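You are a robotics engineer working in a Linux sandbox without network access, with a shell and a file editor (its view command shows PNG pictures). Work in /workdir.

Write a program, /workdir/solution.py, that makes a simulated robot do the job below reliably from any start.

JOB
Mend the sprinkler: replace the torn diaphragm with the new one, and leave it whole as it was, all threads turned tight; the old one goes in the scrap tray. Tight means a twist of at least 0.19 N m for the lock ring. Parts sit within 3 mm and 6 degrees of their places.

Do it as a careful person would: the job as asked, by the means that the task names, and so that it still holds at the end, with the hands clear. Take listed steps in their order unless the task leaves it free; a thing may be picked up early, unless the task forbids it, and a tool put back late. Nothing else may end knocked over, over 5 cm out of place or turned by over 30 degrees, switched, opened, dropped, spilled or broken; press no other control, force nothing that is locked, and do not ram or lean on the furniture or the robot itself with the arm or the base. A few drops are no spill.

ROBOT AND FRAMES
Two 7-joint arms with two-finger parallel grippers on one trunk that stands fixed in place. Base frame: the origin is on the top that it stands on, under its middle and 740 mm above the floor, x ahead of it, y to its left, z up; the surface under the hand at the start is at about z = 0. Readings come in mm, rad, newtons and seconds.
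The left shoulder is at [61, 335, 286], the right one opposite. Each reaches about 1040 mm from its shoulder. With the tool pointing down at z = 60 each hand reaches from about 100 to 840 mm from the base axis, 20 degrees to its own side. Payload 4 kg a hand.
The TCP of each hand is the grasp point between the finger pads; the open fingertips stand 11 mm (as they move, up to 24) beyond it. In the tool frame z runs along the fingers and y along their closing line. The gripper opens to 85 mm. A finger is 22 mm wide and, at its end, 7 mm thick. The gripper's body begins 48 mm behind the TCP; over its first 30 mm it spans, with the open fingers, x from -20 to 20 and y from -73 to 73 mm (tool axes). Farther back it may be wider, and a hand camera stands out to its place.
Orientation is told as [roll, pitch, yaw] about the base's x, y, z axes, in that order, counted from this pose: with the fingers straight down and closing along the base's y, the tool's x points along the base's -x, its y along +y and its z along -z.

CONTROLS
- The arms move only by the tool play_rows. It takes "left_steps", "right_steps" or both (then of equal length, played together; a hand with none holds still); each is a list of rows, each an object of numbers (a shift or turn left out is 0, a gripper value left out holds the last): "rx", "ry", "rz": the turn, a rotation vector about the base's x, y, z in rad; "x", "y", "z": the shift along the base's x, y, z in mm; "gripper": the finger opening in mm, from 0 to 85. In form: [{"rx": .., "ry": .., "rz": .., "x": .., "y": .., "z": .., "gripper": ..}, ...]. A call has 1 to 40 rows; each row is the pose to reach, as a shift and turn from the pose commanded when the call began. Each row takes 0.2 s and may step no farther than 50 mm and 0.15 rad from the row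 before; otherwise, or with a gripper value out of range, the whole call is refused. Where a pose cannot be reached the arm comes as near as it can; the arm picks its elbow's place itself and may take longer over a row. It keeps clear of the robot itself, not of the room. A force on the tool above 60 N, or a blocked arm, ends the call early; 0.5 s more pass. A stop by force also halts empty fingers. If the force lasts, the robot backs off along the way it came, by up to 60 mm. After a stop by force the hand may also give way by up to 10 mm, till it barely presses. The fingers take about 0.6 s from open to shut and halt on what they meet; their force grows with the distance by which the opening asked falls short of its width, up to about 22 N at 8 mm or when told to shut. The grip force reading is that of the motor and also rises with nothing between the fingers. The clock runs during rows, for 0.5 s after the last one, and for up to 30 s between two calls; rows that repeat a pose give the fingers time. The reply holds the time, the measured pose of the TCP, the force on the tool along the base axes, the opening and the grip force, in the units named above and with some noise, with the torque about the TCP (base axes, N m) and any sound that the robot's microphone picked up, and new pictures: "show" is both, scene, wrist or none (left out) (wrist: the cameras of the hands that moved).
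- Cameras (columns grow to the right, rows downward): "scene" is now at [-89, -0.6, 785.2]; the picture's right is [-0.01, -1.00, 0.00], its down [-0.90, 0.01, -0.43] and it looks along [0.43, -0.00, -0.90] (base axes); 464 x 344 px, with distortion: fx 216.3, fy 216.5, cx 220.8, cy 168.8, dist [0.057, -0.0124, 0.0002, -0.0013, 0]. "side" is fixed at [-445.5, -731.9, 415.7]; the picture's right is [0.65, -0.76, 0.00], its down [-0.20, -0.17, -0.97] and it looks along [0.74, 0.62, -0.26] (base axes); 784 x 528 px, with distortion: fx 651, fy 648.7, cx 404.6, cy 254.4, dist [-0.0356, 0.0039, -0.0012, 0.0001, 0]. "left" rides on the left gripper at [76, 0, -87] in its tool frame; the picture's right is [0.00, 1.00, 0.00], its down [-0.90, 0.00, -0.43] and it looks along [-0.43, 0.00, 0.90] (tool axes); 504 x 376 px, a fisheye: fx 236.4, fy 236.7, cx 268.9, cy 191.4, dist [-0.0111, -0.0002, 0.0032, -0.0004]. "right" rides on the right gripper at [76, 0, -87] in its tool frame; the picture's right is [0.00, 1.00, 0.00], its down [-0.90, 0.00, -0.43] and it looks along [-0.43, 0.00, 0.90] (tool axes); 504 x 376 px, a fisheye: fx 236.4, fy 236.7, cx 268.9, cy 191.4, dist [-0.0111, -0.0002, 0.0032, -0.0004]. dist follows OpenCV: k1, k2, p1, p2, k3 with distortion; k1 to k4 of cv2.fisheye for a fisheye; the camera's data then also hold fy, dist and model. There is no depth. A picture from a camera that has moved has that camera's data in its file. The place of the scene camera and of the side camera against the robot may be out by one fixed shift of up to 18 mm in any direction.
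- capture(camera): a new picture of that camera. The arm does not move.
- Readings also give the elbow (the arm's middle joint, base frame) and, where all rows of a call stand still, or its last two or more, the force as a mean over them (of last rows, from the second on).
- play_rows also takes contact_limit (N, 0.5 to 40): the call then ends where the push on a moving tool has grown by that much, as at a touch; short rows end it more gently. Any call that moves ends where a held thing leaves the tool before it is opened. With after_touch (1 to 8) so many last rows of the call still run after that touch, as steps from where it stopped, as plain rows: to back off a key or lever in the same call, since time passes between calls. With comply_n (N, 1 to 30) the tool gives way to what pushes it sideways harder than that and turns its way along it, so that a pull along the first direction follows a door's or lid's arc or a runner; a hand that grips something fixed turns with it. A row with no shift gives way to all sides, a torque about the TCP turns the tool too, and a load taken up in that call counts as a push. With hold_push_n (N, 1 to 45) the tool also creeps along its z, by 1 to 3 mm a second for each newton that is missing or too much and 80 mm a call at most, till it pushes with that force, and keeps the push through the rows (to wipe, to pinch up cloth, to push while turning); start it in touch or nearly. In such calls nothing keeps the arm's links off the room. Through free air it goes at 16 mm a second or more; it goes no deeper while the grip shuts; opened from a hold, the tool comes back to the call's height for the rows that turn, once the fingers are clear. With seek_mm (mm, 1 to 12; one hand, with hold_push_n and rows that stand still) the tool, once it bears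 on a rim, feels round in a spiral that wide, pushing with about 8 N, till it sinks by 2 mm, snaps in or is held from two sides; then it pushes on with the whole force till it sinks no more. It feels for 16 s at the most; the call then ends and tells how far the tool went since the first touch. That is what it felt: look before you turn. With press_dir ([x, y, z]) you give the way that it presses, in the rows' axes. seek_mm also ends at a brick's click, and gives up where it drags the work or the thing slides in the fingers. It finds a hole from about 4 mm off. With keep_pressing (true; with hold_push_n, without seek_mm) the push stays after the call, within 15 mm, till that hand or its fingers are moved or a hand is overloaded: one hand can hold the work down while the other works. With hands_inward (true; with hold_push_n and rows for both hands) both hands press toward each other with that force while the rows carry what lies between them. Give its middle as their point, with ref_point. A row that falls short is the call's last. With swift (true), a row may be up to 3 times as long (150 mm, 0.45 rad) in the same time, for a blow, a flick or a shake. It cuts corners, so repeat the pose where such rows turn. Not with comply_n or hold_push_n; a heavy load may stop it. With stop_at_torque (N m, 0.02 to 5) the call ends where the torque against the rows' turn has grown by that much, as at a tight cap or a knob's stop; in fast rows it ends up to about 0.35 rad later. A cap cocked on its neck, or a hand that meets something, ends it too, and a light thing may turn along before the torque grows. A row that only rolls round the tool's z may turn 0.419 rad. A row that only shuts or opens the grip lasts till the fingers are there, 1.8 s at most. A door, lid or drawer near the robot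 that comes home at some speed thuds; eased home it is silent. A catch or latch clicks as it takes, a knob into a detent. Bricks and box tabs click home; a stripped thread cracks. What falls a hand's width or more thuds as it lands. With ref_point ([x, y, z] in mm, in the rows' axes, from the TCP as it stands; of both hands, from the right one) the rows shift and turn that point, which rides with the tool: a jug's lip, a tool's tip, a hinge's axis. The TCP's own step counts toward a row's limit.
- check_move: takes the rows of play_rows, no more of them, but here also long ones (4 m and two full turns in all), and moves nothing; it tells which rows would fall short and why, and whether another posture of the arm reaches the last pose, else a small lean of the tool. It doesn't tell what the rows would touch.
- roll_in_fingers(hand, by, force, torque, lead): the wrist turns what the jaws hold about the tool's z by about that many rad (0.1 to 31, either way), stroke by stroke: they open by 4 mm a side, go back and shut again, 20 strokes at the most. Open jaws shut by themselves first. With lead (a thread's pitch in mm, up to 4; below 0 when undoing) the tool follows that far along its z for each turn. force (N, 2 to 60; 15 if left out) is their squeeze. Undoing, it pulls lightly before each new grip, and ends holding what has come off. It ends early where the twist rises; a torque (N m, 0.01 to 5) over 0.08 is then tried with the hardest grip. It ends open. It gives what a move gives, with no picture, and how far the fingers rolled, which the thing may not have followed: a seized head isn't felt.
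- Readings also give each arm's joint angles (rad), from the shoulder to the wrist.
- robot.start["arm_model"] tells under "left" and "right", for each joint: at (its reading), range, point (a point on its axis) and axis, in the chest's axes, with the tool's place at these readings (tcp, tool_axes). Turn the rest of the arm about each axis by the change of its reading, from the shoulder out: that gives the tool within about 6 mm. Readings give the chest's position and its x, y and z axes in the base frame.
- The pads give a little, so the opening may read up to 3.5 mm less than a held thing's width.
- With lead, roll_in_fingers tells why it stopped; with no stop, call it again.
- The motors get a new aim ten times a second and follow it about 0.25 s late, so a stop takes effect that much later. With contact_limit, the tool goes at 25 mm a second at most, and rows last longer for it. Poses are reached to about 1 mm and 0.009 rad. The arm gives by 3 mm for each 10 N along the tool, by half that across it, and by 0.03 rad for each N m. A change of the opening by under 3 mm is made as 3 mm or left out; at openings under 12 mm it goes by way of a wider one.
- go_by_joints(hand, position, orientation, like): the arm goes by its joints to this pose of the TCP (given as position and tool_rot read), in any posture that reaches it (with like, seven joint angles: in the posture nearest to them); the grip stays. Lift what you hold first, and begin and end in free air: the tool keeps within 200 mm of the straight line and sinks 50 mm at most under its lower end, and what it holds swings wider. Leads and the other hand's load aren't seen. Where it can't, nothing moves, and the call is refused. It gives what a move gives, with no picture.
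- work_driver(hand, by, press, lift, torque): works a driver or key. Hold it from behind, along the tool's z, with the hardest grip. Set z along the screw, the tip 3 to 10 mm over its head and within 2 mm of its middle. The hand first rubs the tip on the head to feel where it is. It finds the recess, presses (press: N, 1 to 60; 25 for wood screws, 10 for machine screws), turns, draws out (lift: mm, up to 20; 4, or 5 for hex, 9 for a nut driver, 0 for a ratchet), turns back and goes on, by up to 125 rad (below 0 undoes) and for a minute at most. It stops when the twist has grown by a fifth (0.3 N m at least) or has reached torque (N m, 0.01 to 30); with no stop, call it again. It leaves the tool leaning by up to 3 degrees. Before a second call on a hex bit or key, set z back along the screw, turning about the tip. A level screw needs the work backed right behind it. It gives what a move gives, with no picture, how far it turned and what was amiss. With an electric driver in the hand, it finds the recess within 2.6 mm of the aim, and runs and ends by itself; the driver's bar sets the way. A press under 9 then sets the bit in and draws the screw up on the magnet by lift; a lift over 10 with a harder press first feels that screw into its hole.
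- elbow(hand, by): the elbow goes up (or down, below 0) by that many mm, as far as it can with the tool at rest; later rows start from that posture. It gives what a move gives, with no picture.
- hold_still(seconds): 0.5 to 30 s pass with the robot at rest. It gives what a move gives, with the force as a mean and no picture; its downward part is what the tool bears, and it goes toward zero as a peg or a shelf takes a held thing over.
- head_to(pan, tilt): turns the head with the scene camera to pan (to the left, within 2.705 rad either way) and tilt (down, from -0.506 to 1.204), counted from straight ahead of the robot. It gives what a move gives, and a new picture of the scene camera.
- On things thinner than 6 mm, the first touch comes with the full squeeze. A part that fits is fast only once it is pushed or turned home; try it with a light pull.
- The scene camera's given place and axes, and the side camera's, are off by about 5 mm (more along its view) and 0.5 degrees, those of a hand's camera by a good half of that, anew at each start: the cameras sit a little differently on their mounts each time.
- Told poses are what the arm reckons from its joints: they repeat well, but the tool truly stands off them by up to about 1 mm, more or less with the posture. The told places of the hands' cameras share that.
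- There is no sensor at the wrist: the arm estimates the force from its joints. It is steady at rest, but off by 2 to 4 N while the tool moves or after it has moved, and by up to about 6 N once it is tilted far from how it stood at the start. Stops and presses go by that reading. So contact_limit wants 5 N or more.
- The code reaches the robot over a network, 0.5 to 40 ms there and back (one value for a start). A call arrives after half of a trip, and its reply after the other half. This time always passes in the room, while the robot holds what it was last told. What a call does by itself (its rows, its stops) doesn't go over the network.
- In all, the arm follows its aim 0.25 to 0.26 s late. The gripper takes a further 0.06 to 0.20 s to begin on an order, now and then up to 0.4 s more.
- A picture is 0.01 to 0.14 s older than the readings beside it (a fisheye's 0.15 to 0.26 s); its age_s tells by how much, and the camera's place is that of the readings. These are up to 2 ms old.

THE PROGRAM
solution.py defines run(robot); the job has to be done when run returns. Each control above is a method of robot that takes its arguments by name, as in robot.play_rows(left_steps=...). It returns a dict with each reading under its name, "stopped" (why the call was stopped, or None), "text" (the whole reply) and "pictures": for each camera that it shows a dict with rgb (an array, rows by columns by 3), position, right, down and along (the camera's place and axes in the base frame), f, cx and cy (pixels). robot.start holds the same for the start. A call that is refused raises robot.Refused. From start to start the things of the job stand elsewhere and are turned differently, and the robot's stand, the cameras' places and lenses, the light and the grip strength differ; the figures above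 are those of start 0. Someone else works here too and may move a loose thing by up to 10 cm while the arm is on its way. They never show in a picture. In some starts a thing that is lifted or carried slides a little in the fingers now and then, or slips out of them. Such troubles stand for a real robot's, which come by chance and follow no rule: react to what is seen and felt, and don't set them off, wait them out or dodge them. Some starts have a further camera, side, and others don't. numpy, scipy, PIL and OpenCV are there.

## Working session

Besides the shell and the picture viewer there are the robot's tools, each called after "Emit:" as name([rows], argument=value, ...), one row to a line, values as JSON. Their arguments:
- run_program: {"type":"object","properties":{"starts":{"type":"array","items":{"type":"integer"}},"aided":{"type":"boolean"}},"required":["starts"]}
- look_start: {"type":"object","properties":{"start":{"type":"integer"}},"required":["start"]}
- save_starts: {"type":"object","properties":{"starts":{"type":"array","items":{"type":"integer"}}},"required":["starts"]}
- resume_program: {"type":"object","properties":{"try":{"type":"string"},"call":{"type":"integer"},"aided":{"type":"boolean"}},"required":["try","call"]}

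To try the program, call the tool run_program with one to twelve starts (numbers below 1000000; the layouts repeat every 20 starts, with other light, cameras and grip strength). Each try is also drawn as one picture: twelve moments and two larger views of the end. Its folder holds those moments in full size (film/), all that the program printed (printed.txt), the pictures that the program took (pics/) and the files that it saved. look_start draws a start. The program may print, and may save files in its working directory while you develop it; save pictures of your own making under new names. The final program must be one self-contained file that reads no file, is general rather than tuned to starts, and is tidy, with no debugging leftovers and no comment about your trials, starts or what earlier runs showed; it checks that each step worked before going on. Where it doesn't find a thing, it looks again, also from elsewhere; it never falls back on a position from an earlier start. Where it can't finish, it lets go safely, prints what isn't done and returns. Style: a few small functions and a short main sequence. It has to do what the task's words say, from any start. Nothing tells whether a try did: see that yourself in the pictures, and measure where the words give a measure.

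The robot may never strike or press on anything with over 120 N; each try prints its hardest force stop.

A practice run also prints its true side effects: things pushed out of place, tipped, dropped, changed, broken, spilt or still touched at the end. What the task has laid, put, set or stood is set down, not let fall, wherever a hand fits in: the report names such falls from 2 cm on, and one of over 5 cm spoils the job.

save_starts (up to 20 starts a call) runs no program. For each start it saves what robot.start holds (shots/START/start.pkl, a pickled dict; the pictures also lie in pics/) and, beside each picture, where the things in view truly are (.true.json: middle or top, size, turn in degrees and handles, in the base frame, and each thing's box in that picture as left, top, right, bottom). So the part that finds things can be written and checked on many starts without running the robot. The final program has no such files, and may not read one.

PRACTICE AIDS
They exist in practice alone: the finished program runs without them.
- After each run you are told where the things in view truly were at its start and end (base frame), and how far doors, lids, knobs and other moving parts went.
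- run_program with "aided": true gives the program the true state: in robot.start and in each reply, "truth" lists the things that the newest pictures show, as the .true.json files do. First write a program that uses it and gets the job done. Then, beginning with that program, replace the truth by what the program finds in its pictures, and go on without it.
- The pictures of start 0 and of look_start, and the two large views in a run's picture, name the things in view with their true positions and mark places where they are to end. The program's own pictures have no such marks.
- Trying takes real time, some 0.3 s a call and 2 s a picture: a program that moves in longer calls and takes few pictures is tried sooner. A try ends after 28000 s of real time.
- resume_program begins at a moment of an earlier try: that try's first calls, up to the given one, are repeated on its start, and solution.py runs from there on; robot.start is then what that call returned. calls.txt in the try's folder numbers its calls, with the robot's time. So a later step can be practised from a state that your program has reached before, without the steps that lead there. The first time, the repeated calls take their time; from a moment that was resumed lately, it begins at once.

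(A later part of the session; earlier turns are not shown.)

View /workdir/runs/047_start192/film.png

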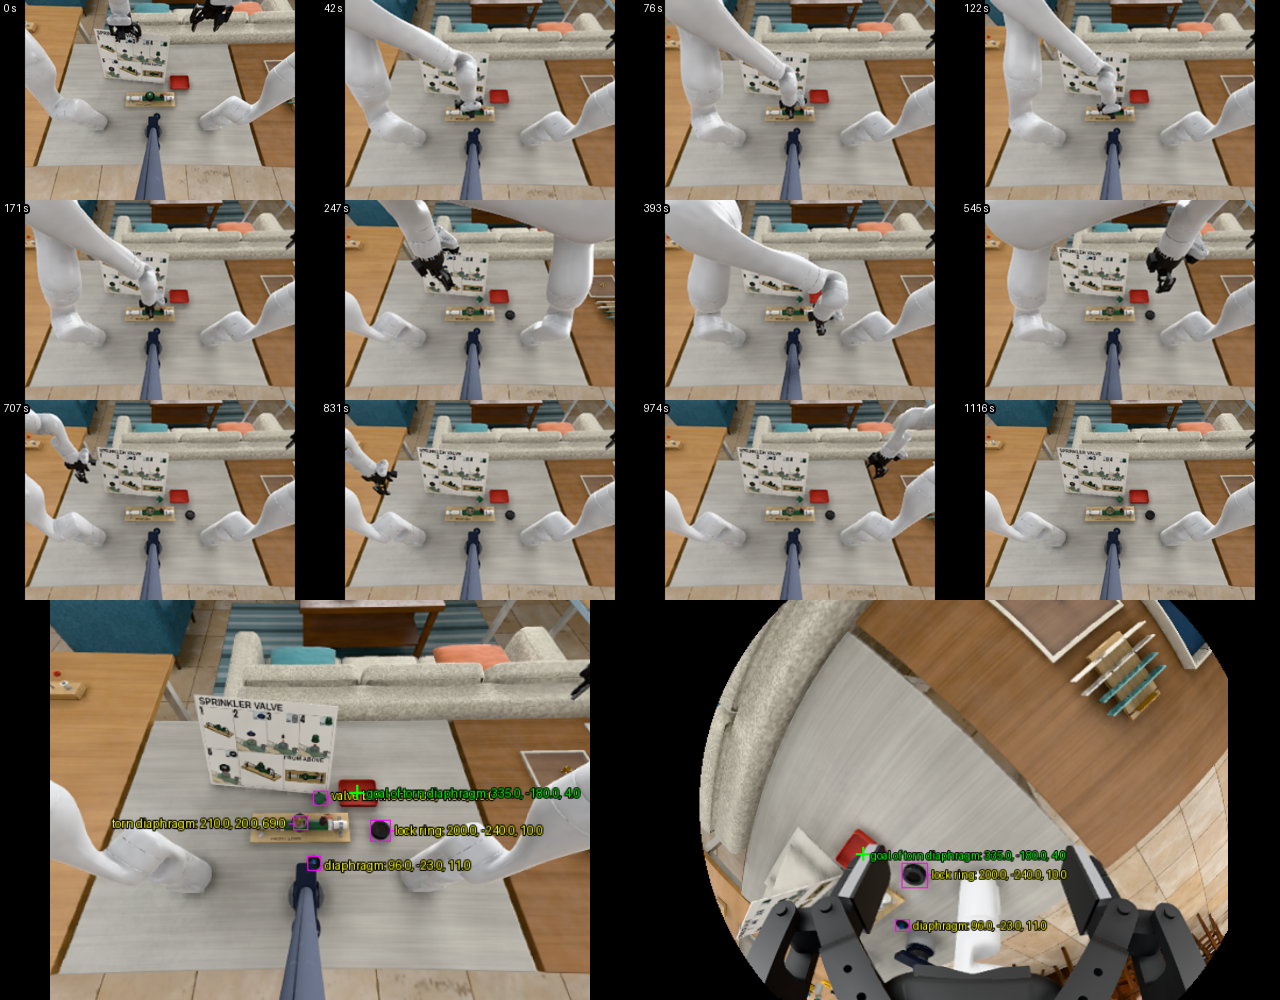

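View /workdir/runs/047_start198/film.png

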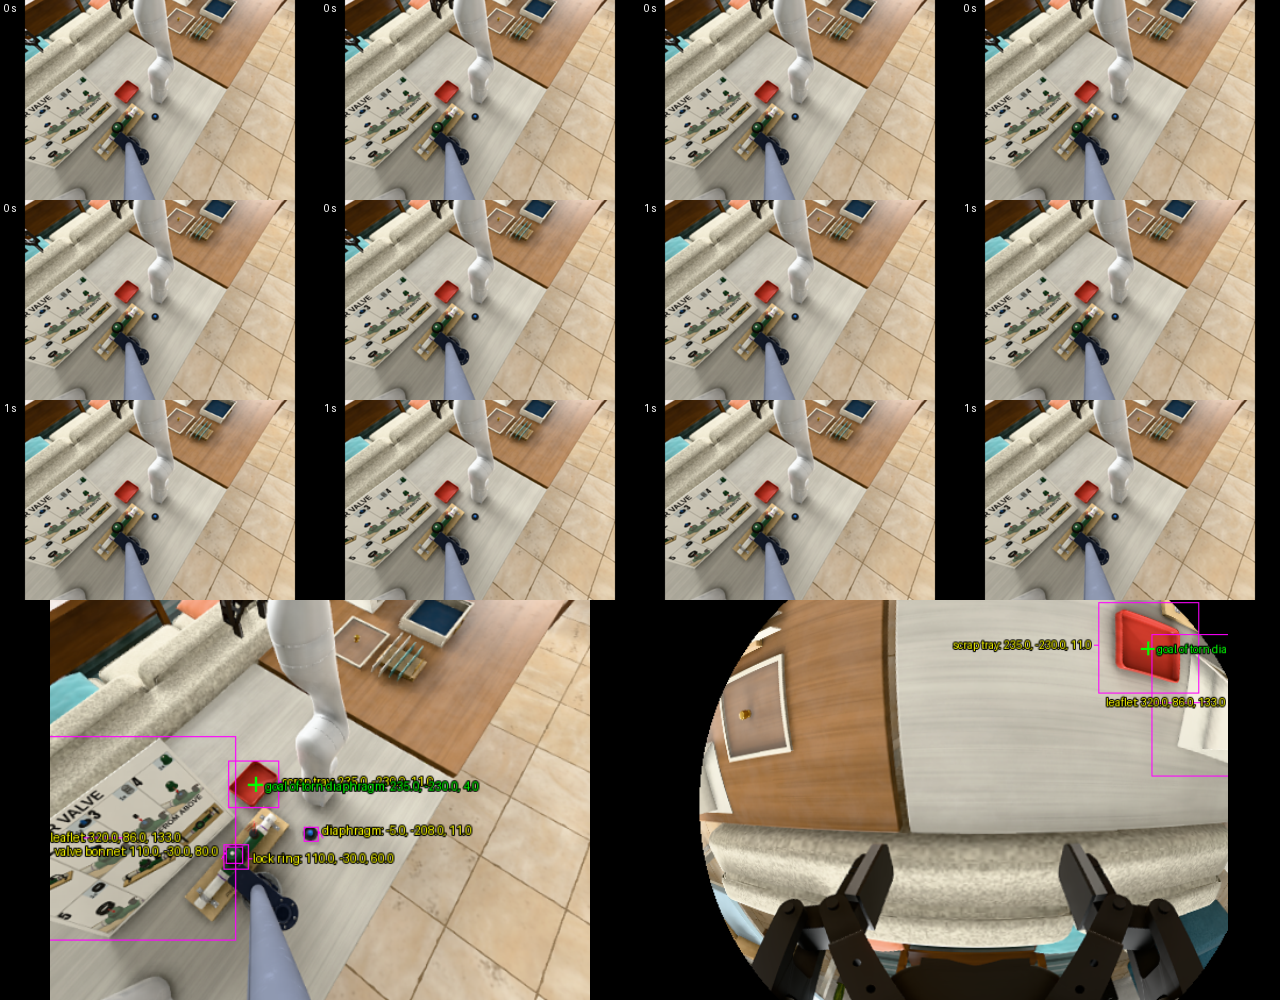

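```bash
cd /workdir && wc -l src/final.py && sed -n 1,420p src/final.py
```

```text
999 src/final.py
"""Mends the sprinkler valve: opens it, scraps the torn diaphragm, fits the new one and screws it shut.

A pose is the tool's (x, y, z, yaw, lean, roll) in the base frame, in mm and rad. A place is the middle of a foot.
Things are found by drawing their shapes into a camera's view and sliding the drawing over the picture.
"""
from contextlib import suppress
from dataclasses import dataclass
from itertools import cycle, islice, product, takewhile

import cv2
import numpy as np
from scipy.spatial.transform import Rotation

TRAVEL, PARK = 165.0, 400.0  # heights of the tool for carrying, and for passing over everything
LOOK = 70.0                  # height of the tool over a thing's middle for a close look
RISE = 3.0 / (2 * np.pi)     # of the lock ring on its thread, mm per rad
THREAD = 8.0                 # height of that thread
RIM = 62.0                   # height of a part that lies in the valve's mouth off its seat
SLIDE = 11.0                 # the most that a part is taken to have slid in the fingers
SEEN, LIKELY = 0.35, 0.48    # the least scores of a match: where a thing is expected, and anywhere else
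LEAN = 0.35                  # of the hand, to reach a part where there is no room above it
TIGHT = 0.5                  # twist to which the lock ring is turned, N m


class Unfinished(Exception):
    """The job cannot go on."""


class Blocked(Unfinished):
    """A move lacks room or reach; another one may do."""


class Lost(Exception):
    """A part is not where it was thought to be."""


# ---------------------------------------------------------------- geometry

def turned(yaw, pitch=0.0, roll=0.0):
    return Rotation.from_euler('xyz', [roll, pitch, yaw]).as_matrix()


def tool_axes(pose):
    return turned(*pose[3:]) @ np.diag([-1.0, 1.0, -1.0])


def over(at, z, yaw, lean=0.0):
    return np.array([at[0], at[1], z, yaw, lean, 0.0])


def backed(pose, distance):
    return np.r_[pose[:3] - distance * tool_axes(pose)[:, 2], pose[3:]]


def raised(pose, z=TRAVEL):
    """The pose drawn back to a height, where it leans no more than a little."""
    pose = np.r_[pose[:4], np.clip(pose[4], -LEAN, LEAN), pose[5]]
    return backed(pose, (z - pose[2]) / np.cos(pose[4]))


def apart(a, b):
    return np.hypot(a[0] - b[0], a[1] - b[1])


def in_valve(at):
    return at[2] > 40


def pivot(start, end, angle):
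    """The point of the bench about which a turn by an angle takes start to end."""
    turn = turned(angle)[:2, :2]
    return np.r_[np.linalg.solve(np.eye(2) - turn, end[:2] - turn @ start[:2]), 0]


def block(*spans, step=np.inf):
    """Points that fill a box, its corners included."""
    lines = [np.unique(np.linspace(low, high, int(np.ceil((high - low) / step - 1e-9).clip(1)) + 1))
             for low, high in spans]
    return np.stack(np.meshgrid(*lines), -1).reshape(-1, 3)


def places(step, near):
    """Places on the bench, the nearest first."""
    return sorted(block((0, 640), (-480, 480), (0, 0), step=step), key=lambda at: apart(at, near))


def box(centre, half, yaw=0.0, pitch=0.0):
    return np.array(centre, float), np.array(half, float), turned(yaw, pitch)


def gap(points, boxes):
    return np.min([np.linalg.norm(np.maximum(np.abs((points - centre) @ axes) - half, 0), axis=-1)
                   for centre, half, axes in boxes], 0)


def clearance(poses, opening, boxes):
    """For each pose, how far the fingers, the gripper and its camera stay from the boxes."""
    w = opening / 2
    hand = np.vstack([block(*spans, step=24) for spans in (
        ((-11, 11), (-w - 9, w + 9), (-10, 24)), ((-16, 16), (-w - 30, w + 30), (-35, -12)),
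        ((-20, 20), (-73, 73), (-93, -45)), ((-38, 38), (-38, 38), (-190, -95)), ((-57, -38), (-18, 18), (-115, -78)),
        ((60, 98), (-20, 20), (-115, -76)), ((38, 85), (-50, 50), (-172, -125)),
        ((-36, 36), (-36, 36), (-350, -210)))])
    return gap(np.array([hand @ tool_axes(pose).T + pose[:3] for pose in poses]), boxes).min(1)


# ---------------------------------------------------------------- shapes

def drum(radius, low, high):
    angles = np.linspace(0, 2 * np.pi, 36, endpoint=False)
    return np.vstack([np.c_[radius * np.cos(angles), radius * np.sin(angles), np.full(36, z)] for z in (low, high)])


def pipe(radius, start, end):
    return drum(radius, start, end)[:, ::-1] + [0, 0, 33]


def panel(left, right, low, high):
    return np.array([(across, 0.577 * z - 97, z) for across in (left, right) for z in (low, high)])


def diaphragm(rubber, stem, *marks):
    return [(drum(22, 0, 3), rubber), *marks, (drum(6, 3, 15), stem), (drum(4, 15, 22), stem)]


# What things look like: coloured convex solids, drawn in this order.
GREY, BLACK, WHITE = (150, 150, 145), (25, 25, 30), (220, 220, 215)
GREEN, RED, WOOD, BRASS = (35, 95, 55), (185, 55, 45), (185, 160, 110), (150, 120, 60)
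RING = [(drum(29.5, 0, 20), (45, 45, 50)), (drum(19, 20, 20), BLACK)]
BONNET = [(drum(22, 0, 4), GREEN), (drum(18, 4, 30), GREEN), (drum(5, 37, 37), WHITE)]
LYING_BONNET = [BONNET[0], (np.vstack([drum(17.4, 4, 25), drum(14, 30, 30)]), GREEN), (drum(5, 30, 36), GREY)]
SPRING = [(drum(10, 0, 0), (130,) * 3), (drum(7, 0, 16), (145,) * 3), (drum(7, 16, 16), (165,) * 3),
          (drum(4, 11.5, 11.5), (60,) * 3)]
LYING_SPRING = [(block((7, 7), (-10, 10), (-2, 18)), (135,) * 3), (block((0, 0), (-7, 7), (0, 16)), (115,) * 3),
                *[(block((-4, -4), (-5, 5), (z, z + 1.6)), (165,) * 3) for z in np.arange(0.8, 15, 3.2)]]
NEW = diaphragm(BLACK, (35, 100, 185))
TORN = diaphragm((130, 127, 120), BRASS, (block((11, 15), (-10, 2), (3, 3)), BLACK),
                 *[(drum(5, 3, 3) + [x, y, 0], (140, 85, 30)) for x, y in ((-5.5, -13.5), (-12, 4), (8, 13.5))])
CAP = [(drum(30, 50, 70), BLACK), (drum(18, 70, 91), GREEN), (drum(5, 98, 98), WHITE)]
RING_ON_VALVE = [RING[0], (drum(18, 20, 33), GREEN), (drum(5, 40, 40), WHITE)]
VALVE = [(block((-160, 160), (-50, 50), (0, 12)), WOOD), (pipe(14, -155, 152), WHITE),
         (pipe(16, -58, 88), GREEN), (drum(14, 45, 78) + [70, 0, 0], BLACK)] + CAP
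TRAY = [(block((-65, 65), (-50, 50), (0, 22)), RED)]
LEAFLET = [(panel(*edges), colour) for colour, *panels in (
    ((205, 205, 200), (-210, 210, 0, 265)), ((115, 115, 115), (-195, 46, 238, 257), (50, 178, 108, 124)),
    ((145, 160, 145), (-95, 195, 128, 158), (-185, -110, 15, 80)),
    ((113, 108, 77), (-190, -110, 168, 192), (-85, 35, 52, 84), (54, 192, 40, 82)),
    ((50, 60, 60), (-66, -38, 168, 186), (132, 156, 168, 188), (-30, -6, 216, 234), (168, 194, 214, 236),
     (-128, -104, 104, 122), (-168, -132, 54, 80))) for edges in panels]

# What the hand has to keep clear of.
ROBOT_BULK = [box((-13, 0, 103), (87, 25, 13)), box((0, 0, 45), (48, 48, 45)), box((60, 330, 200), (60, 60, 200)),
              box((60, -330, 200), (60, 60, 200)), box((-77, 0, 432), (20, 20, 327), pitch=-0.24)]
VALVE_BULK = [box((0, 0, 6), (160, 50, 6)), box((0, 0, 25), (170, 24, 25)), box((0, 0, 49), (30, 30, 49)),
              box((85, 0, 50), (18, 18, 50)), box((127, 0, 14), (7, 36, 14)), box((-127, 0, 14), (7, 36, 14))]
TRAY_BULK = [box((63 * side, 0, 11), (2, 50, 11)) for side in (-1, 1)] + \
            [box((0, 48 * side, 11), (65, 2, 11)) for side in (-1, 1)]
LEAFLET_BULK = [box((0, -21, 133), (4, 210, 153), np.pi / 2, 0.523), box((0, 40, 65), (210, 60, 65))]


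@dataclass(eq=False)
class Thing:
    name: str
    solids: list
    bulk: list
    at: np.ndarray = None
    yaw: float = 0.0

    def boxes(self):
        axes = turned(self.yaw)
        return [(self.at + axes @ centre, half, axes @ own) for centre, half, own in self.bulk]


class Rest:
    """A way for a part to lie: upright, or at a tilt toward +x with its waist over its place.

    It is gripped across width, with the tool at hold over the ground, and matched at the given grains.
    """

    def __init__(self, solids, width, hold=None, tilt=0.0, waist=0.0, grains=(1.2,)):
        solids = [((points - [0, 0, waist]) @ turned(0, tilt).T, colour) for points, colour in solids]
        low = min(points[:, 2].min() for points, _ in solids)
        self.solids = [(points - [0, 0, low], colour) for points, colour in solids]
        self.width, self.hold, self.tilt, self.grains = width, hold or 28 - width / 11, tilt, grains
        lopsided = any(apart(points.mean(0), (0, 0)) > 1 for points, _ in solids)
        self.headings = np.arange(24) * np.pi / 12 if lopsided else [0.0]

    def match(self, picture, at, span, heading):
        solids, eye = self.solids, (picture['position'] - at) @ turned(heading)
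        if 0 < self.tilt < np.pi:
            solids = sorted(solids, key=lambda solid: -np.linalg.norm(solid[0].mean(0) - eye))
        ground, scores = {0: GREY, 4: RED, 12: WOOD}.get(at[2], GREEN), []
        for grain in self.grains:
            score, at, _ = match(picture, solids, at, 4 if scores else span, grain, heading, ground)
            scores.append(score)
        return np.mean(scores), at, heading, self


class Part(Thing):
    """A round part whose foot sits at seat in the valve. Its first rest is the upright one."""

    slack = 2.5  # how much too high the hand may stop when it sets the part on its seat

    def __init__(self, name, seat, *rests):
        self.radius, _, self.height = np.vstack([points for points, _ in rests[0].solids]).max(0)
        hexagon = [box((0, 0, self.height / 2), (self.radius, 0.58 * self.radius, self.height / 2), yaw)
                   for yaw in np.radians([0, 60, 120])]
        super().__init__(name, rests[0].solids, hexagon)
        self.seat, self.rests, self.rest, self.heading = seat, rests, rests[0], 0.0
        self.leads = []  # the places and rests that hunts for it have led to

    @property
    def fallen(self):
        return self.rest.tilt > 0

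    def opening(self, at):
        return self.rest.width + (12 if in_valve(at) else 24)

    def along(self, yaw):
        """How well a hand at a yaw lines up with the way that the part has fallen, from -1 to 1."""
        return np.cos(yaw - self.heading) if self.rest.tilt < np.pi else -1.0

    def righting(self, yaw):
        """The lean at which a hand that gripped the fallen part at a yaw has turned it farthest toward upright."""
        return self.along(yaw) ** 2 * (-0.75 if self.along(yaw) > 0 else 0.95)

    def match(self, picture, at, span):
        """Score, place, heading and rest of the best fit near a place; of like fits, the one that is expected."""
        rests = self.rests[:1] if in_valve(at) else self.rests
        return max((rest.match(picture, at, span, heading) for rest in rests for heading in rest.headings),
                   key=lambda found: found[0] + 0.03 * (found[3] is self.rest)
                   + 0.02 * np.sin(found[3].tilt) * np.cos(found[2] - self.heading))


class Ring(Part):
    slack = SLIDE  # its thread may have taken hold, and screwing it down tells whether it sits

    def match(self, picture, at, span):
        if in_valve(at):
            return *match(picture, RING_ON_VALVE, at, span), self.rests[0]
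        return super().match(picture, at, span)


class Bonnet(Part):
    def match(self, picture, at, span):
        """Where it lies loose, it is also looked for with all that is not green blanked out."""
        red, green, blue = cv2.GaussianBlur(np.float32(picture['rgb']), (0, 0), 0.8).transpose(2, 0, 1)
        kept = cv2.morphologyEx(np.uint8((green > 1.3 * red + 8) & (green > blue)), cv2.MORPH_CLOSE, np.ones((21, 21)))
        views = [picture, dict(picture, rgb=np.where(kept[..., None], picture['rgb'], np.uint8(GREY)))]
        return ranked(Part.match(self, view, at, span) for view in views[:1 if in_valve(at) else 2])[0]


class Spring(Part):
    def match(self, picture, at, span):
        """Its bare steel is found by the glitter, whichever way it lies; only then do the shapes count."""
        grey = np.float32(picture['rgb']).mean(2)
        glitter = cv2.GaussianBlur(np.abs(grey - cv2.GaussianBlur(grey, (0, 0), 2)), (0, 0), 2)
        view = dict(picture, rgb=np.dstack([-20 * glitter] * 3))
        rough, at, _ = match(view, [(drum(7, 3, 12), BLACK)], at, span, 2.4)
        score, *how = super().match(picture, at, 5)
        return (rough + score) / 2, *how


# ---------------------------------------------------------------- vision

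def project(picture, points):
    x, y, z = ((points - picture['position']) @ np.array(picture[axis]) for axis in ('right', 'down', 'along'))
    k = picture['dist']
    if picture['model'] == 'fisheye':
        radius = np.hypot(x, y) + 1e-9
        angle = np.arctan2(radius, z)
        scale = angle * np.polyval([*k[::-1], 1], angle ** 2) / radius
    else:
        z = np.maximum(z, 1)
        scale = np.polyval([k[4], k[1], k[0], 1], np.minimum((x * x + y * y) / z ** 2, 3)) / z
    return np.float32(picture['cx'] + picture['f'] * x * scale), np.float32(picture['cy'] + picture['fy'] * y * scale)


def from_above(picture, centre, cells, grain):
    """The picture laid out on the level plane through centre, at grain mm a pixel."""
    steps = np.arange(-cells, cells + 1) * grain
    u, v = project(picture, np.stack(np.meshgrid(steps, steps, 0), -1)[:, :, 0] + centre)
    return np.float32(cv2.remap(picture['rgb'], u, v, cv2.INTER_LINEAR, borderMode=cv2.BORDER_REPLICATE))


def edges(image):
    contrasts = image @ np.float32([[0.33, 0.8, -0.3], [0.33, -0.8, -0.3], [0.33, 0.0, 0.6]])
    return cv2.GaussianBlur(contrasts, (0, 0), 1.2) - cv2.GaussianBlur(contrasts, (0, 0), 4)


def drawing(eye, solids, at, grain, yaw, ground):
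    """The solids as seen from eye, laid out like from_above: the plane's height, the drawing's edges and its mask."""
    corners = [points @ turned(yaw).T + at for points, _ in solids]
    level = np.vstack(corners)[:, 2].mean()
    outlines = [(eye + (points - eye) * (level - eye[2]) / (points[:, 2:] - eye[2]) - at)[:, :2] / grain
                for points in corners]
    half = int(np.abs(np.vstack(outlines)).max()) + 10
    canvas = np.full((8 * half + 4, 8 * half + 4, 4), (*ground, 0), np.uint8)
    for outline, (_, colour) in zip(outlines, solids):
        cv2.fillConvexPoly(canvas, cv2.convexHull(np.int32((outline + half) * 64 + 24.5)), (*colour, 255), shift=4)
    canvas = np.float32(cv2.resize(canvas, (2 * half + 1,) * 2, interpolation=cv2.INTER_AREA))
    return level, edges(canvas[..., :3]), cv2.dilate(canvas[..., 3], np.ones((13, 13))) / 255


def match(picture, solids, at, span, grain=1.2, yaw=0.0, ground=GREY):
    """Score (1 at best), place and yaw of the best fit of the solids within span of a place."""
    level, template, mask = drawing(np.array(picture['position']), solids, at, grain, yaw, ground)
    reach = int(span / grain) + 2
    view = edges(from_above(picture, np.r_[at[:2], level], len(mask) // 2 + reach, grain))
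    strength = np.sum(template ** 2 * mask[..., None])
    overlap = cv2.matchTemplate(view, template * mask[..., None], cv2.TM_CCORR)
    energy = cv2.matchTemplate((view ** 2).sum(2), mask, cv2.TM_CCORR)
    _, score, _, (i, j) = cv2.minMaxLoc((overlap / np.sqrt(strength * (energy + 0.1 * strength)))[1:-1, 1:-1])
    shift = [np.clip((c - a) / (2 * (2 * b - a - c) + 1e-9), -1, 1)
             for a, b, c in (overlap[j + 1, i:i + 3], overlap[j:j + 3, i + 1])]
    return score, at + np.r_[(np.array([i, j]) + 1 + shift - reach) * grain, 0], yaw


def ranked(matches):
    return sorted(matches, key=lambda found: -found[0])


def search(picture, solids, yaws, grain):
    """The best fit anywhere on the bench."""
    def refined(score, at, yaw):
        for step in (0.08, 0.03):
            score, at, yaw = ranked(match(picture, solids, at, 30, grain, yaw + k * step) for k in (-1, 0, 1))[0]
        return score, at, yaw
    rough = ranked(match(picture, solids, at, 85, grain, yaw)
                   for at in block((20, 660), (-400, 400), (0, 0), step=160) for yaw in yaws)
    return ranked(refined(*found) for found in rough[:10])[0]


# ---------------------------------------------------------------- an arm

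class Arm:
    def __init__(self, robot, side):
        self.robot, self.side, self.reply = robot, side, robot.start
        self.model = {key: np.array(value) for key, value in robot.start['arm_model'][side].items()}
        self.shoulder = self.model['point'][0]
        self.pose = self.measured(0.0)
        self.squint, self.drift = np.zeros((2, 3))  # how far off its camera sees: in the hand's axes, in the base's

    def read(self, name):
        return np.array(self.reply[f'{self.side}_{name}'])

    def measured(self, yaw):
        """The pose as it reads, within half a turn of a yaw."""
        roll, lean, reading = self.read('tool_rot')
        return np.r_[self.read('position'), yaw + np.angle(np.exp(1j * (reading - yaw))), lean, roll]

    def bearing(self, at):
        return np.arctan2(at[1] - self.shoulder[1], at[0] - self.shoulder[0])

    def reaches(self, at, spare=0):
        """Whether the wrist gets above a place, or to where a pose needs it."""
        return 265 + spare < apart(backed(at, 310) if len(at) > 3 else at, self.shoulder) < 710 - spare

    def allows(self, pose, boxes):
        """Whether the joints allow a pose, with the forearm clear of the boxes."""
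        if abs(pose[4]) <= LEAN or not self.reaches(pose):
            return self.reaches(pose)
        (angles, points), (low, high) = self.posture(pose), self.model['range'].T
        return (np.all((low + 0.15 < angles) & (angles < high - 0.15))
                and gap(np.linspace(points[3], points[5], 12), boxes).min() > 90)

    def yaws(self, at):
        """The turns that the wrist allows over a place."""
        return self.bearing(at) + np.pi + 0.3 * self.model['axis'][0][2] + np.linspace(-2.4, 2.4, 33)

    def posture(self, pose):
        """The angles and places of the joints for a pose, with the elbow up and the wrist not wound round."""
        model, sense = self.model, self.model['axis'][0][2]
        bearing, free = self.bearing(pose), [0, 1, 3, 4, 5, 6]
        angles = np.array([sense * bearing, 0.6, -0.4, 1.7, 0.0, 0.85, sense * (pose[3] - bearing - np.pi)])
        step = np.ones(6)
        for _ in takewhile(lambda _: np.abs(step).max() > 1e-3, range(40)):
            turn, shift, axes, points = np.eye(3), np.array(self.robot.start['chest position']), [], []
            for axis, point, angle in zip(model['axis'], model['point'], angles - model['at']):
                axes.append(turn @ axis)
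                points.append(turn @ point + shift)
                turn = turn @ Rotation.from_rotvec(axis * angle).as_matrix()
                shift = points[-1] - turn @ point
            tcp = turn @ model['tcp'] + shift
            miss = np.r_[(pose[:3] - tcp) / 300,
                         Rotation.from_matrix(tool_axes(pose) @ model['tool_axes'] @ turn.T).as_rotvec()]
            slopes = np.c_[np.cross(axes, tcp - points) / 300, axes].T[:, free]
            step = np.linalg.solve(slopes.T @ slopes + 1e-4 * np.eye(6), slopes.T @ miss)
            angles[free] += step * min(1, 0.4 / (np.abs(step).max() + 1e-9))
        return angles, points

    def follow(self, reply, pose):
        """Notes where a call left the tool, and returns whether it was stopped on its way to pose."""
        self.reply, stopped = reply, reply['stopped']
        self.pose = self.measured((self.pose[3] + pose[3]) / 2) if stopped else np.array(pose, float)
        if stopped and 'left the tool' in stopped:
            self.release()
            raise Lost
        return bool(stopped)

    def move(self, pose, step=45.0, **options):
        change = pose - self.pose
        if abs(change[3]) > 3:
            return self.move(self.pose + change / 2, step, **options) or self.move(pose, step, **options)
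        count = int(max(np.linalg.norm(change[:3]) / step, np.linalg.norm(change[3:]) / 0.14)) + 1
        rows = []
        for share in np.arange(1, count + 1) / count:
            twist = Rotation.from_matrix(tool_axes(self.pose + share * change) @ tool_axes(self.pose).T).as_rotvec()
            rows.append(dict(zip(('x', 'y', 'z', 'rx', 'ry', 'rz'), np.r_[share * change[:3], twist].tolist())))
        return self.follow(self.robot.play_rows(**{f'{self.side}_steps': rows}, **options), pose)

    def go(self, pose, step=45.0):
        """A move through free air, which has to arrive."""
        if self.move(pose, step):
            raise Unfinished(f'the {self.side} arm was stopped')
        miss = np.linalg.norm(self.read('position') - pose[:3])
        if miss > 10:
            self.pose = self.measured(pose[3])
            raise Blocked(f'the {self.side} arm fell short')
        if miss > 1.2:
```

```bash
cd /workdir && sed -n 420,760p src/final.py
```

```text
        if miss > 1.2:
            self.pose[:3] = self.read('position')

    def go_by_joints(self, pose):
        """Where a long swing is refused, it is made in two arcs round the shoulder."""
        orientation = [0.0, float(pose[4]), float(np.angle(np.exp(1j * pose[3])))]
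        try:
            reply = self.robot.go_by_joints(hand=self.side, position=pose[:3].tolist(), orientation=orientation,
                                            like=self.posture(pose)[0].tolist())
        except self.robot.Refused:
            if apart(self.pose, pose) < 100:
                raise Blocked(f'no way through for the {self.side} arm') from None
            halfway, radius = (self.pose + pose) / 2, (apart(self.pose, self.shoulder) + apart(pose, self.shoulder)) / 2
            self.go_by_joints(over(self.shoulder + radius * turned(self.bearing(halfway))[:, 0], *halfway[2:4]))
            return self.go_by_joints(pose)
        if self.follow(reply, pose):
            raise Unfinished(f'the {self.side} arm was stopped')

    def park(self):
        at = 330, np.copysign(600, self.shoulder[1])
        self.go_by_joints(over(at, PARK, self.bearing(at) + np.pi))

    def grip(self, opening):
        self.follow(self.robot.play_rows(**{f'{self.side}_steps': [{'gripper': float(opening)}] * 2}), self.pose)

    def release(self):
        self.grip(min(85, self.read('width') + 12))

    def clasp(self, width=None):
        """Shuts the fingers. They have to close on something, and on the width if one is given."""
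        self.grip(0)
        if self.read('width') < 3 or width and abs(self.read('width') - width) > 4:
            self.release()
            raise Lost

    def feel_round(self):
        """Presses lightly and circles, till what the hand holds sinks into its seat."""
        self.move(self.pose, hold_push_n=6, seek_mm=3)
        self.pose = self.measured(self.pose[3])

    def picture(self):
        self.robot.hold_still(seconds=0.5)  # pictures lag behind the readings
        picture = dict(self.robot.capture(camera=self.side)['pictures'][self.side])
        picture['position'] = picture['position'] - turned(*self.pose[3:]) @ self.squint - self.drift
        return picture


# ---------------------------------------------------------------- the bench: what stands where, and the ways between

class Bench:
    def __init__(self, robot):
        self.robot = robot
        self.arms = [Arm(robot, 'left'), Arm(robot, 'right')]  # the first one works on the valve
        self.busy = None                                       # the arm that is not parked
        self.held = None                                       # the part in its hand
        self.yaw = np.pi                                       # of the hand at the valve
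        self.overview, self.head_error = None, np.zeros(3)
        self.gazes = cycle([(0.0, 1.1), (0.0, 1.0), (0.5, 1.0), (-0.5, 1.0), (0.0, 0.8), (0.0, 1.2)])
        self.valve = Thing('valve', VALVE, VALVE_BULK)
        self.tray = Thing('scrap tray', TRAY, TRAY_BULK)
        self.leaflet = Thing('leaflet', LEAFLET, LEAFLET_BULK)
        side, top = np.pi / 2, np.pi
        self.ring = Ring('lock ring', 58, Rest(RING, 60, 22),
                         Rest(RING + [(drum(27, 0, 0), BLACK)], 60, None, side, 10),
                         Rest([(drum(29.5, 0, 20), BLACK), (drum(17, 16, 16), (95,) * 3)], 60, None, top))
        self.bonnet = Bonnet('bonnet', 61, Rest(BONNET, 36, 35), Rest(LYING_BONNET, 36, None, 1.72, 17),
                             Rest(BONNET[::-1] + [(drum(9, 0, 0), BLACK)], 44, 35, top))
        self.spring = Spring('spring', 73, Rest(SPRING, 14, 27), Rest(LYING_SPRING, 14, None, side, 8, (2.0, 0.35)))
        self.torn = Part('torn diaphragm', 58, Rest(TORN, 12, 29.5),
                         *[Rest(diaphragm((shade,) * 3, BRASS), 44, None, 2.37, 1.5) for shade in (125, 170)])
        self.new = Part('new diaphragm', 58, Rest(NEW, 12, 29.5), Rest(NEW, 44, None, 2.37, 1.5))
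        self.parts = [self.ring, self.bonnet, self.spring, self.torn, self.new]

    def placed(self):
        return [thing for thing in (self.valve, self.tray, self.leaflet, *self.parts) if thing.at is not None]

    def boxes(self, inside=None):
        """All that the hand keeps clear of, but for what it has to reach into at a place."""
        return ROBOT_BULK + [bulk for thing in self.placed() for bulk in thing.boxes()
                             if inside is None or thing in (self.tray, self.leaflet) or apart(thing.at, inside) > 25]

    def seat(self, part):
        return self.valve.at + [0, 0, part.seat]

    def floor(self, at):
        """The place on the valve's board, in the tray or on the bench under a point."""
        for thing, half, z in ((self.valve, (160, 50), 12), (self.tray, (65, 50), 4)):
            if np.all(np.abs((at - thing.at) @ turned(thing.yaw))[:2] < half):
                return np.r_[at[:2], z]
        return np.r_[at[:2], 0]

    def stances(self, arm, part, at, lean=0.0, aside=0.0):
        """An arm's poses for holding a part at a place, and the room that each has on its way in."""
        z = at[2] + part.rest.hold - 18 + 11 * abs(lean)
        poses = [backed(over(at + aside * turned(yaw)[:, 0], z, yaw, lean), 18) for yaw in arm.yaws(at)]
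        ways = np.linspace([backed(pose, 20) for pose in poses], [raised(pose) for pose in poses], 5)
        boxes = self.boxes(at)
        room = np.min([clearance(stage, part.opening(at), boxes) for stage in (poses, *ways)], 0)
        return poses, room * [free > 3 and arm.allows(pose, boxes) and arm.reaches(raised(pose))
                              for pose, free in zip(poses, room)]

    def stance(self, arms, part, at, leans=(0.0, 0.2, -0.2, LEAN, -LEAN)):
        """The arm and pose for holding a part at a place: the first arm and upright, as far as there is room."""
        options, liked = [], part.yaw if at is part.at and part.yaw else self.yaw
        for lean, arm in product(leans, [arm for arm in arms if arm.reaches(at)]):
            poses, room = self.stances(arm, part, at, lean)
            best = np.argmax(np.minimum(room, 20) + 5 * np.minimum(room, 10) - 3 * np.abs(arm.yaws(at) - liked))
            options.append((room[best], arm, poses[best]))
            if room[best] > 8:
                break
        if not options or ranked(options)[0][0] < 3:
            raise Blocked(f'no room for a hand at the {part.name}')
        return ranked(options)[0][1:]

    def fallen_stance(self, arms, part):
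        """The arm and pose for gripping a fallen part so that it can be turned well toward upright."""
        options, leans = [], (0.0, LEAN, -LEAN) + (0.6, -0.6) * (part.rest.tilt > 2)
        for lean, aside, arm in product(leans, (0, 8, -8), arms):
            for pose, room in zip(*self.stances(arm, part, part.at, lean, aside)):
                turn = (lean - part.righting(pose[3])) * part.along(pose[3])
                if room > 3:
                    options.append((turn + min(room, 10) / 20 - abs(aside) / 8 - 0.3 * arms.index(arm), arm, pose))
        if not options:
            raise Blocked(f'no room for a hand at the {part.name}')
        return ranked(options)[0][1:]

    def swing(self, arm, part, at, yaw):
        """The lowest and the highest yaw to which the upright hand can turn round a part."""
        yaws, room = arm.yaws(at), self.stances(arm, part, at)[1]
        blocked = yaws[room < 10]
        return (min(yaw, max(yaw - 1.5, yaws[0], *blocked[blocked < yaw] + 0.15)),
                max(yaw, min(yaw + 1.5, yaws[-1], *blocked[blocked > yaw] - 0.15)))

    def spots(self, part, arms):
        """Bare places for a part that the arms can use: first those that are near, roomy, in view and in easy reach."""
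        grid = np.array(places(20, self.valve.at))
        gaps = gap(grid, self.boxes()) - part.radius
        hidden = gap(np.linspace(grid, self.overview['position']), self.leaflet.boxes()).min(0) < 10
        awkward = 300 * hidden + [apart(at, self.valve.at) + 4 * max(0, 50 - free) + 2 * max(0, 120 - at[0])
                                  + 120 * sum(not arm.reaches(at, 80) for arm in arms) for at, free in zip(grid, gaps)]
        offered = []
        for at in grid[[k for k in np.argsort(awkward) if gaps[k] > 20]]:
            if (all(apart(at, other) > 70 for other in offered) and self.floor(at)[2] == 0
                    and all(arm.reaches(at, 25) for arm in arms)
                    and np.abs(edges(from_above(self.overview, at + self.head_error, 8, 4))).max() < 25
                    and all(self.stances(arm, part, at)[1].max() > 20 for arm in arms)):
                offered.append(at)
                yield at

    def passable(self, arm, *stops):
        """Whether the hand can go straight from stop to stop."""
        poses = np.vstack([np.linspace(a, b, int(apart(a, b) / 25 + abs(a[3] - b[3]) / 0.2) + 4)
                           for a, b in zip(stops, stops[1:])])
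        if not all(arm.reaches(pose, -10) for pose in poses):
            return False
        room = clearance(poses, arm.read('width'), self.boxes())
        return room.min() > min(20, 0.7 * room[0], 0.7 * room[-1])

    def route(self, arm, goal):
        """The stops on the way to a pose at the height for carrying; none if there is no such way."""
        start = arm.pose
        if self.passable(arm, start, goal):
            return [goal]
        for at in sorted(places(40, goal), key=lambda at: apart(at, start) + apart(at, goal)):
            for yaw in np.clip([(start[3] + goal[3]) / 2, start[3], goal[3]], *arm.yaws(at)[[0, -1]]):
                if arm.reaches(at, 10) and self.passable(arm, start, over(at, TRAVEL, yaw), goal):
                    return [over(at, TRAVEL, yaw), goal]
        return []

    def way_out(self, arm, pose):
        """The stops from a pose to one from which the hand can rise above everything."""
        sidesteps = sorted(block((-80, 80), (-80, 80), (0, 0), step=40), key=np.linalg.norm)
        for sidestep, at in product(sidesteps, places(40, pose)):
            stops = [pose + np.r_[sidestep, 0, 0, 0], over(at, TRAVEL, np.clip(pose[3], *arm.yaws(at)[[0, -1]]))]
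            if (280 < apart(at, arm.shoulder) < 540 and self.passable(arm, pose, *stops)
                    and clearance(np.linspace(stops[1], raised(stops[1], PARK), 6), 85, self.boxes()).min() > 30):
                return stops
        raise Blocked(f'no way out for the {arm.side} arm')

    def withdraw(self, park=True):
        """Takes the busy hand up above everything, and out of the way."""
        arm = self.busy
        if arm:
            arm.go(raised(arm.pose))
            stops = self.way_out(arm, arm.pose)
            for stop in (*stops, raised(stops[-1], PARK)):
                arm.go(stop)
            if park:
                arm.park()
                self.busy = None

    def travel(self, arm, pose):
        """Takes the hand to the height for carrying, in line with a pose: round what stands in the way, or over it."""
        pose, stops = raised(pose), []
        if self.busy is arm:
            arm.go(raised(arm.pose))
            stops = self.route(arm, pose)
        if not stops:
            stops = [*self.way_out(arm, pose)[::-1], pose]
            self.withdraw(park=self.busy is not arm)
            arm.go_by_joints(raised(stops[0], PARK))
            self.busy = arm
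        for stop in stops:
            arm.go(stop)
        with suppress(Blocked):
            arm.go_by_joints(pose)  # the same posture each time makes poses repeat


# ---------------------------------------------------------------- finding things

def clear_view(bench):
    for arm in bench.arms:
        arm.go(raised(arm.pose, PARK))
    for arm in bench.arms:
        arm.park()


def survey(bench):
    """Finds with the head camera what has no place yet."""
    bench.withdraw()
    for pan, tilt in islice(bench.gazes, 6):
        bench.robot.head_to(pan=pan, tilt=tilt)
        bench.robot.hold_still(seconds=0.5)
        picture = bench.robot.capture(camera='scene')['pictures']['scene']
        bench.overview = bench.overview or picture
        for thing, yaws, grain, sure in ((bench.valve, np.arange(0, 6.2, 0.26), 5, 0.55),
                                         (bench.tray, np.arange(0, 3.1, 0.26), 4, 0.4),
                                         (bench.leaflet, np.arange(-0.8, 0.9, 0.16), 9, 0.44),
                                         (bench.new, [0.0], 2.5, 0.68)):
            if thing.at is None:
                facing = bench.valve.yaw if thing is bench.leaflet else 0
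                score, at, yaw = search(picture, thing.solids, np.add(yaws, facing), grain)
                if score > sure:
                    thing.at, thing.yaw = at - bench.head_error, yaw
        missing = [thing.name for thing in (bench.valve, bench.tray, bench.leaflet) if thing.at is None]
        if not missing:
            return
    raise Unfinished('not seen: ' + ', '.join(missing))


def centre(bench):
    """Measures the valve's axis, and with it the errors of the cameras, from three turns of the hand above it."""
    for _ in range(5):
        needed = [thing.at for thing in bench.placed() if thing is not bench.leaflet]
        bench.arms.sort(key=lambda arm: [not arm.reaches(at) for at in needed])
        arm, seat = bench.arms[0], bench.seat(bench.ring)
        bench.yaw = arm.yaws(seat).mean()
        bench.yaw = bench.stance([arm], bench.ring, seat, [0.0])[1][3]
        bench.travel(arm, over(seat, TRAVEL, bench.yaw))
        scores, seen, turns = [], [], []
        for yaw in (*bench.swing(arm, bench.ring, seat + [0, 0, 65], bench.yaw), bench.yaw):
            arm.go(over(seat, 75 + LOOK, yaw))
            score, at, _ = match(arm.picture(), CAP, bench.valve.at, 35)
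            scores, seen, turns = scores + [score], seen + [*at[:2]], turns + [np.c_[np.eye(2), turned(yaw)[:2, :2]]]
        answer, misfit = np.linalg.lstsq(np.vstack(turns), seen, rcond=None)[:2]
        if min(scores) < SEEN or misfit.sum() > 9:
            bench.valve.at = None
            survey(bench)
            continue
        shift = np.r_[answer[:2] - bench.valve.at[:2], 0]
        arm.squint, bench.head_error = arm.squint + np.r_[answer[2:], 0], bench.head_error - shift
        for thing in bench.placed():
            thing.at = thing.at + shift
        if np.linalg.norm(shift) < 2 and misfit.sum() < 2:
            return
    raise Unfinished('the valve could not be made out from close by')


def sight(bench, arm, part, pose):
    """Notes how the part lies, from a close look in line with a pose, or from upright if that view is less flat."""
    line = raised(pose, part.at[2] + part.height / 2 + LOOK)
    upright = over(part.at, line[2], line[3])
    roomy = clearance(np.linspace(line, upright, 4), arm.read('width'), bench.boxes()).min() > 10
    arm.go(line)
    if line[4] < -0.1 and roomy and arm.reaches(upright):
        arm.go(upright)
    score, at, part.heading, part.rest = part.match(arm.picture(), part.at, 15)
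    if line[4] < -0.1:
        arm.go(line)
    if score < SEEN or in_valve(at) and apart(at, part.at) > 4:
        raise Lost
    if not in_valve(at):
        part.at = at


def spy(bench, part, view):
    """The matches for a part in a hand's view down on a place, but for those that lie within or behind other things."""
    arms = sorted(bench.arms, key=lambda arm: arm is not bench.busy)
    try:
        arm, pose = bench.stance(arms, part, np.r_[view[:2], TRAVEL - part.rest.hold], [0.0])
        bench.travel(arm, pose)
    except Blocked:
        return []
    arm.grip(85)
    picture = arm.picture()
    middle, found = (pose[:3] + picture['position']) / 2, []
    for step in block((-100, 100), (-100, 100), (0, 0), step=50):
        score, at, *how = part.match(picture, bench.floor(middle + step), 25)
        hidden = gap(np.linspace(at + [0, 0, 15], picture['position']), bench.boxes()).min() < 2
        if apart(at, middle) < 125 and at[0] < 620 and abs(at[1]) < 440 and not hidden:
            found.append((score, bench.floor(at), *how))
    if apart(middle, bench.valve.at) < 80:
        found += [part.match(picture, bench.seat(part), 2), part.match(picture, bench.valve.at + [0, 0, RIM], 20)]
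    return ranked(found)


def hunt(bench, part):
    """Looks for a part at ever farther places from where the hand missed it, and checks the best finds from close by.

    The longer the hunt lasts, the less a find has to promise.
    """
    def promise(found):
        return found[0] - 0.12 * sum(apart(found[1], at) < 20 and found[3] is rest for at, rest in part.leads)

    missed, part.at, bench.held, finds = bench.busy.pose, None, None, []
    for count, view in enumerate((missed, *places(120, missed))):
        finds += spy(bench, part, view)
        while max(map(promise, finds), default=0) > LIKELY + 0.01 * max(0, 14 - count):
            _, part.at, part.heading, part.rest = max(finds, key=promise)
            part.leads.append((part.at, part.rest))
            with suppress(Lost, Blocked):
                approach(bench, part, bench.arms)
                return
            part.at = None
    raise Unfinished(f'the {part.name} is nowhere to be seen and reached')


def find_things(bench):
    clear_view(bench)
    survey(bench)
    centre(bench)
    if bench.new.at is None:
        hunt(bench, bench.new)
    for part in bench.parts[:-1]:
        part.at = bench.seat(part)


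# ---------------------------------------------------------------- moving parts

def approach(bench, part, arms):
    """Brings a hand over a part, by sight if it lies loose. Returns the arm and its poses for gripping.
```

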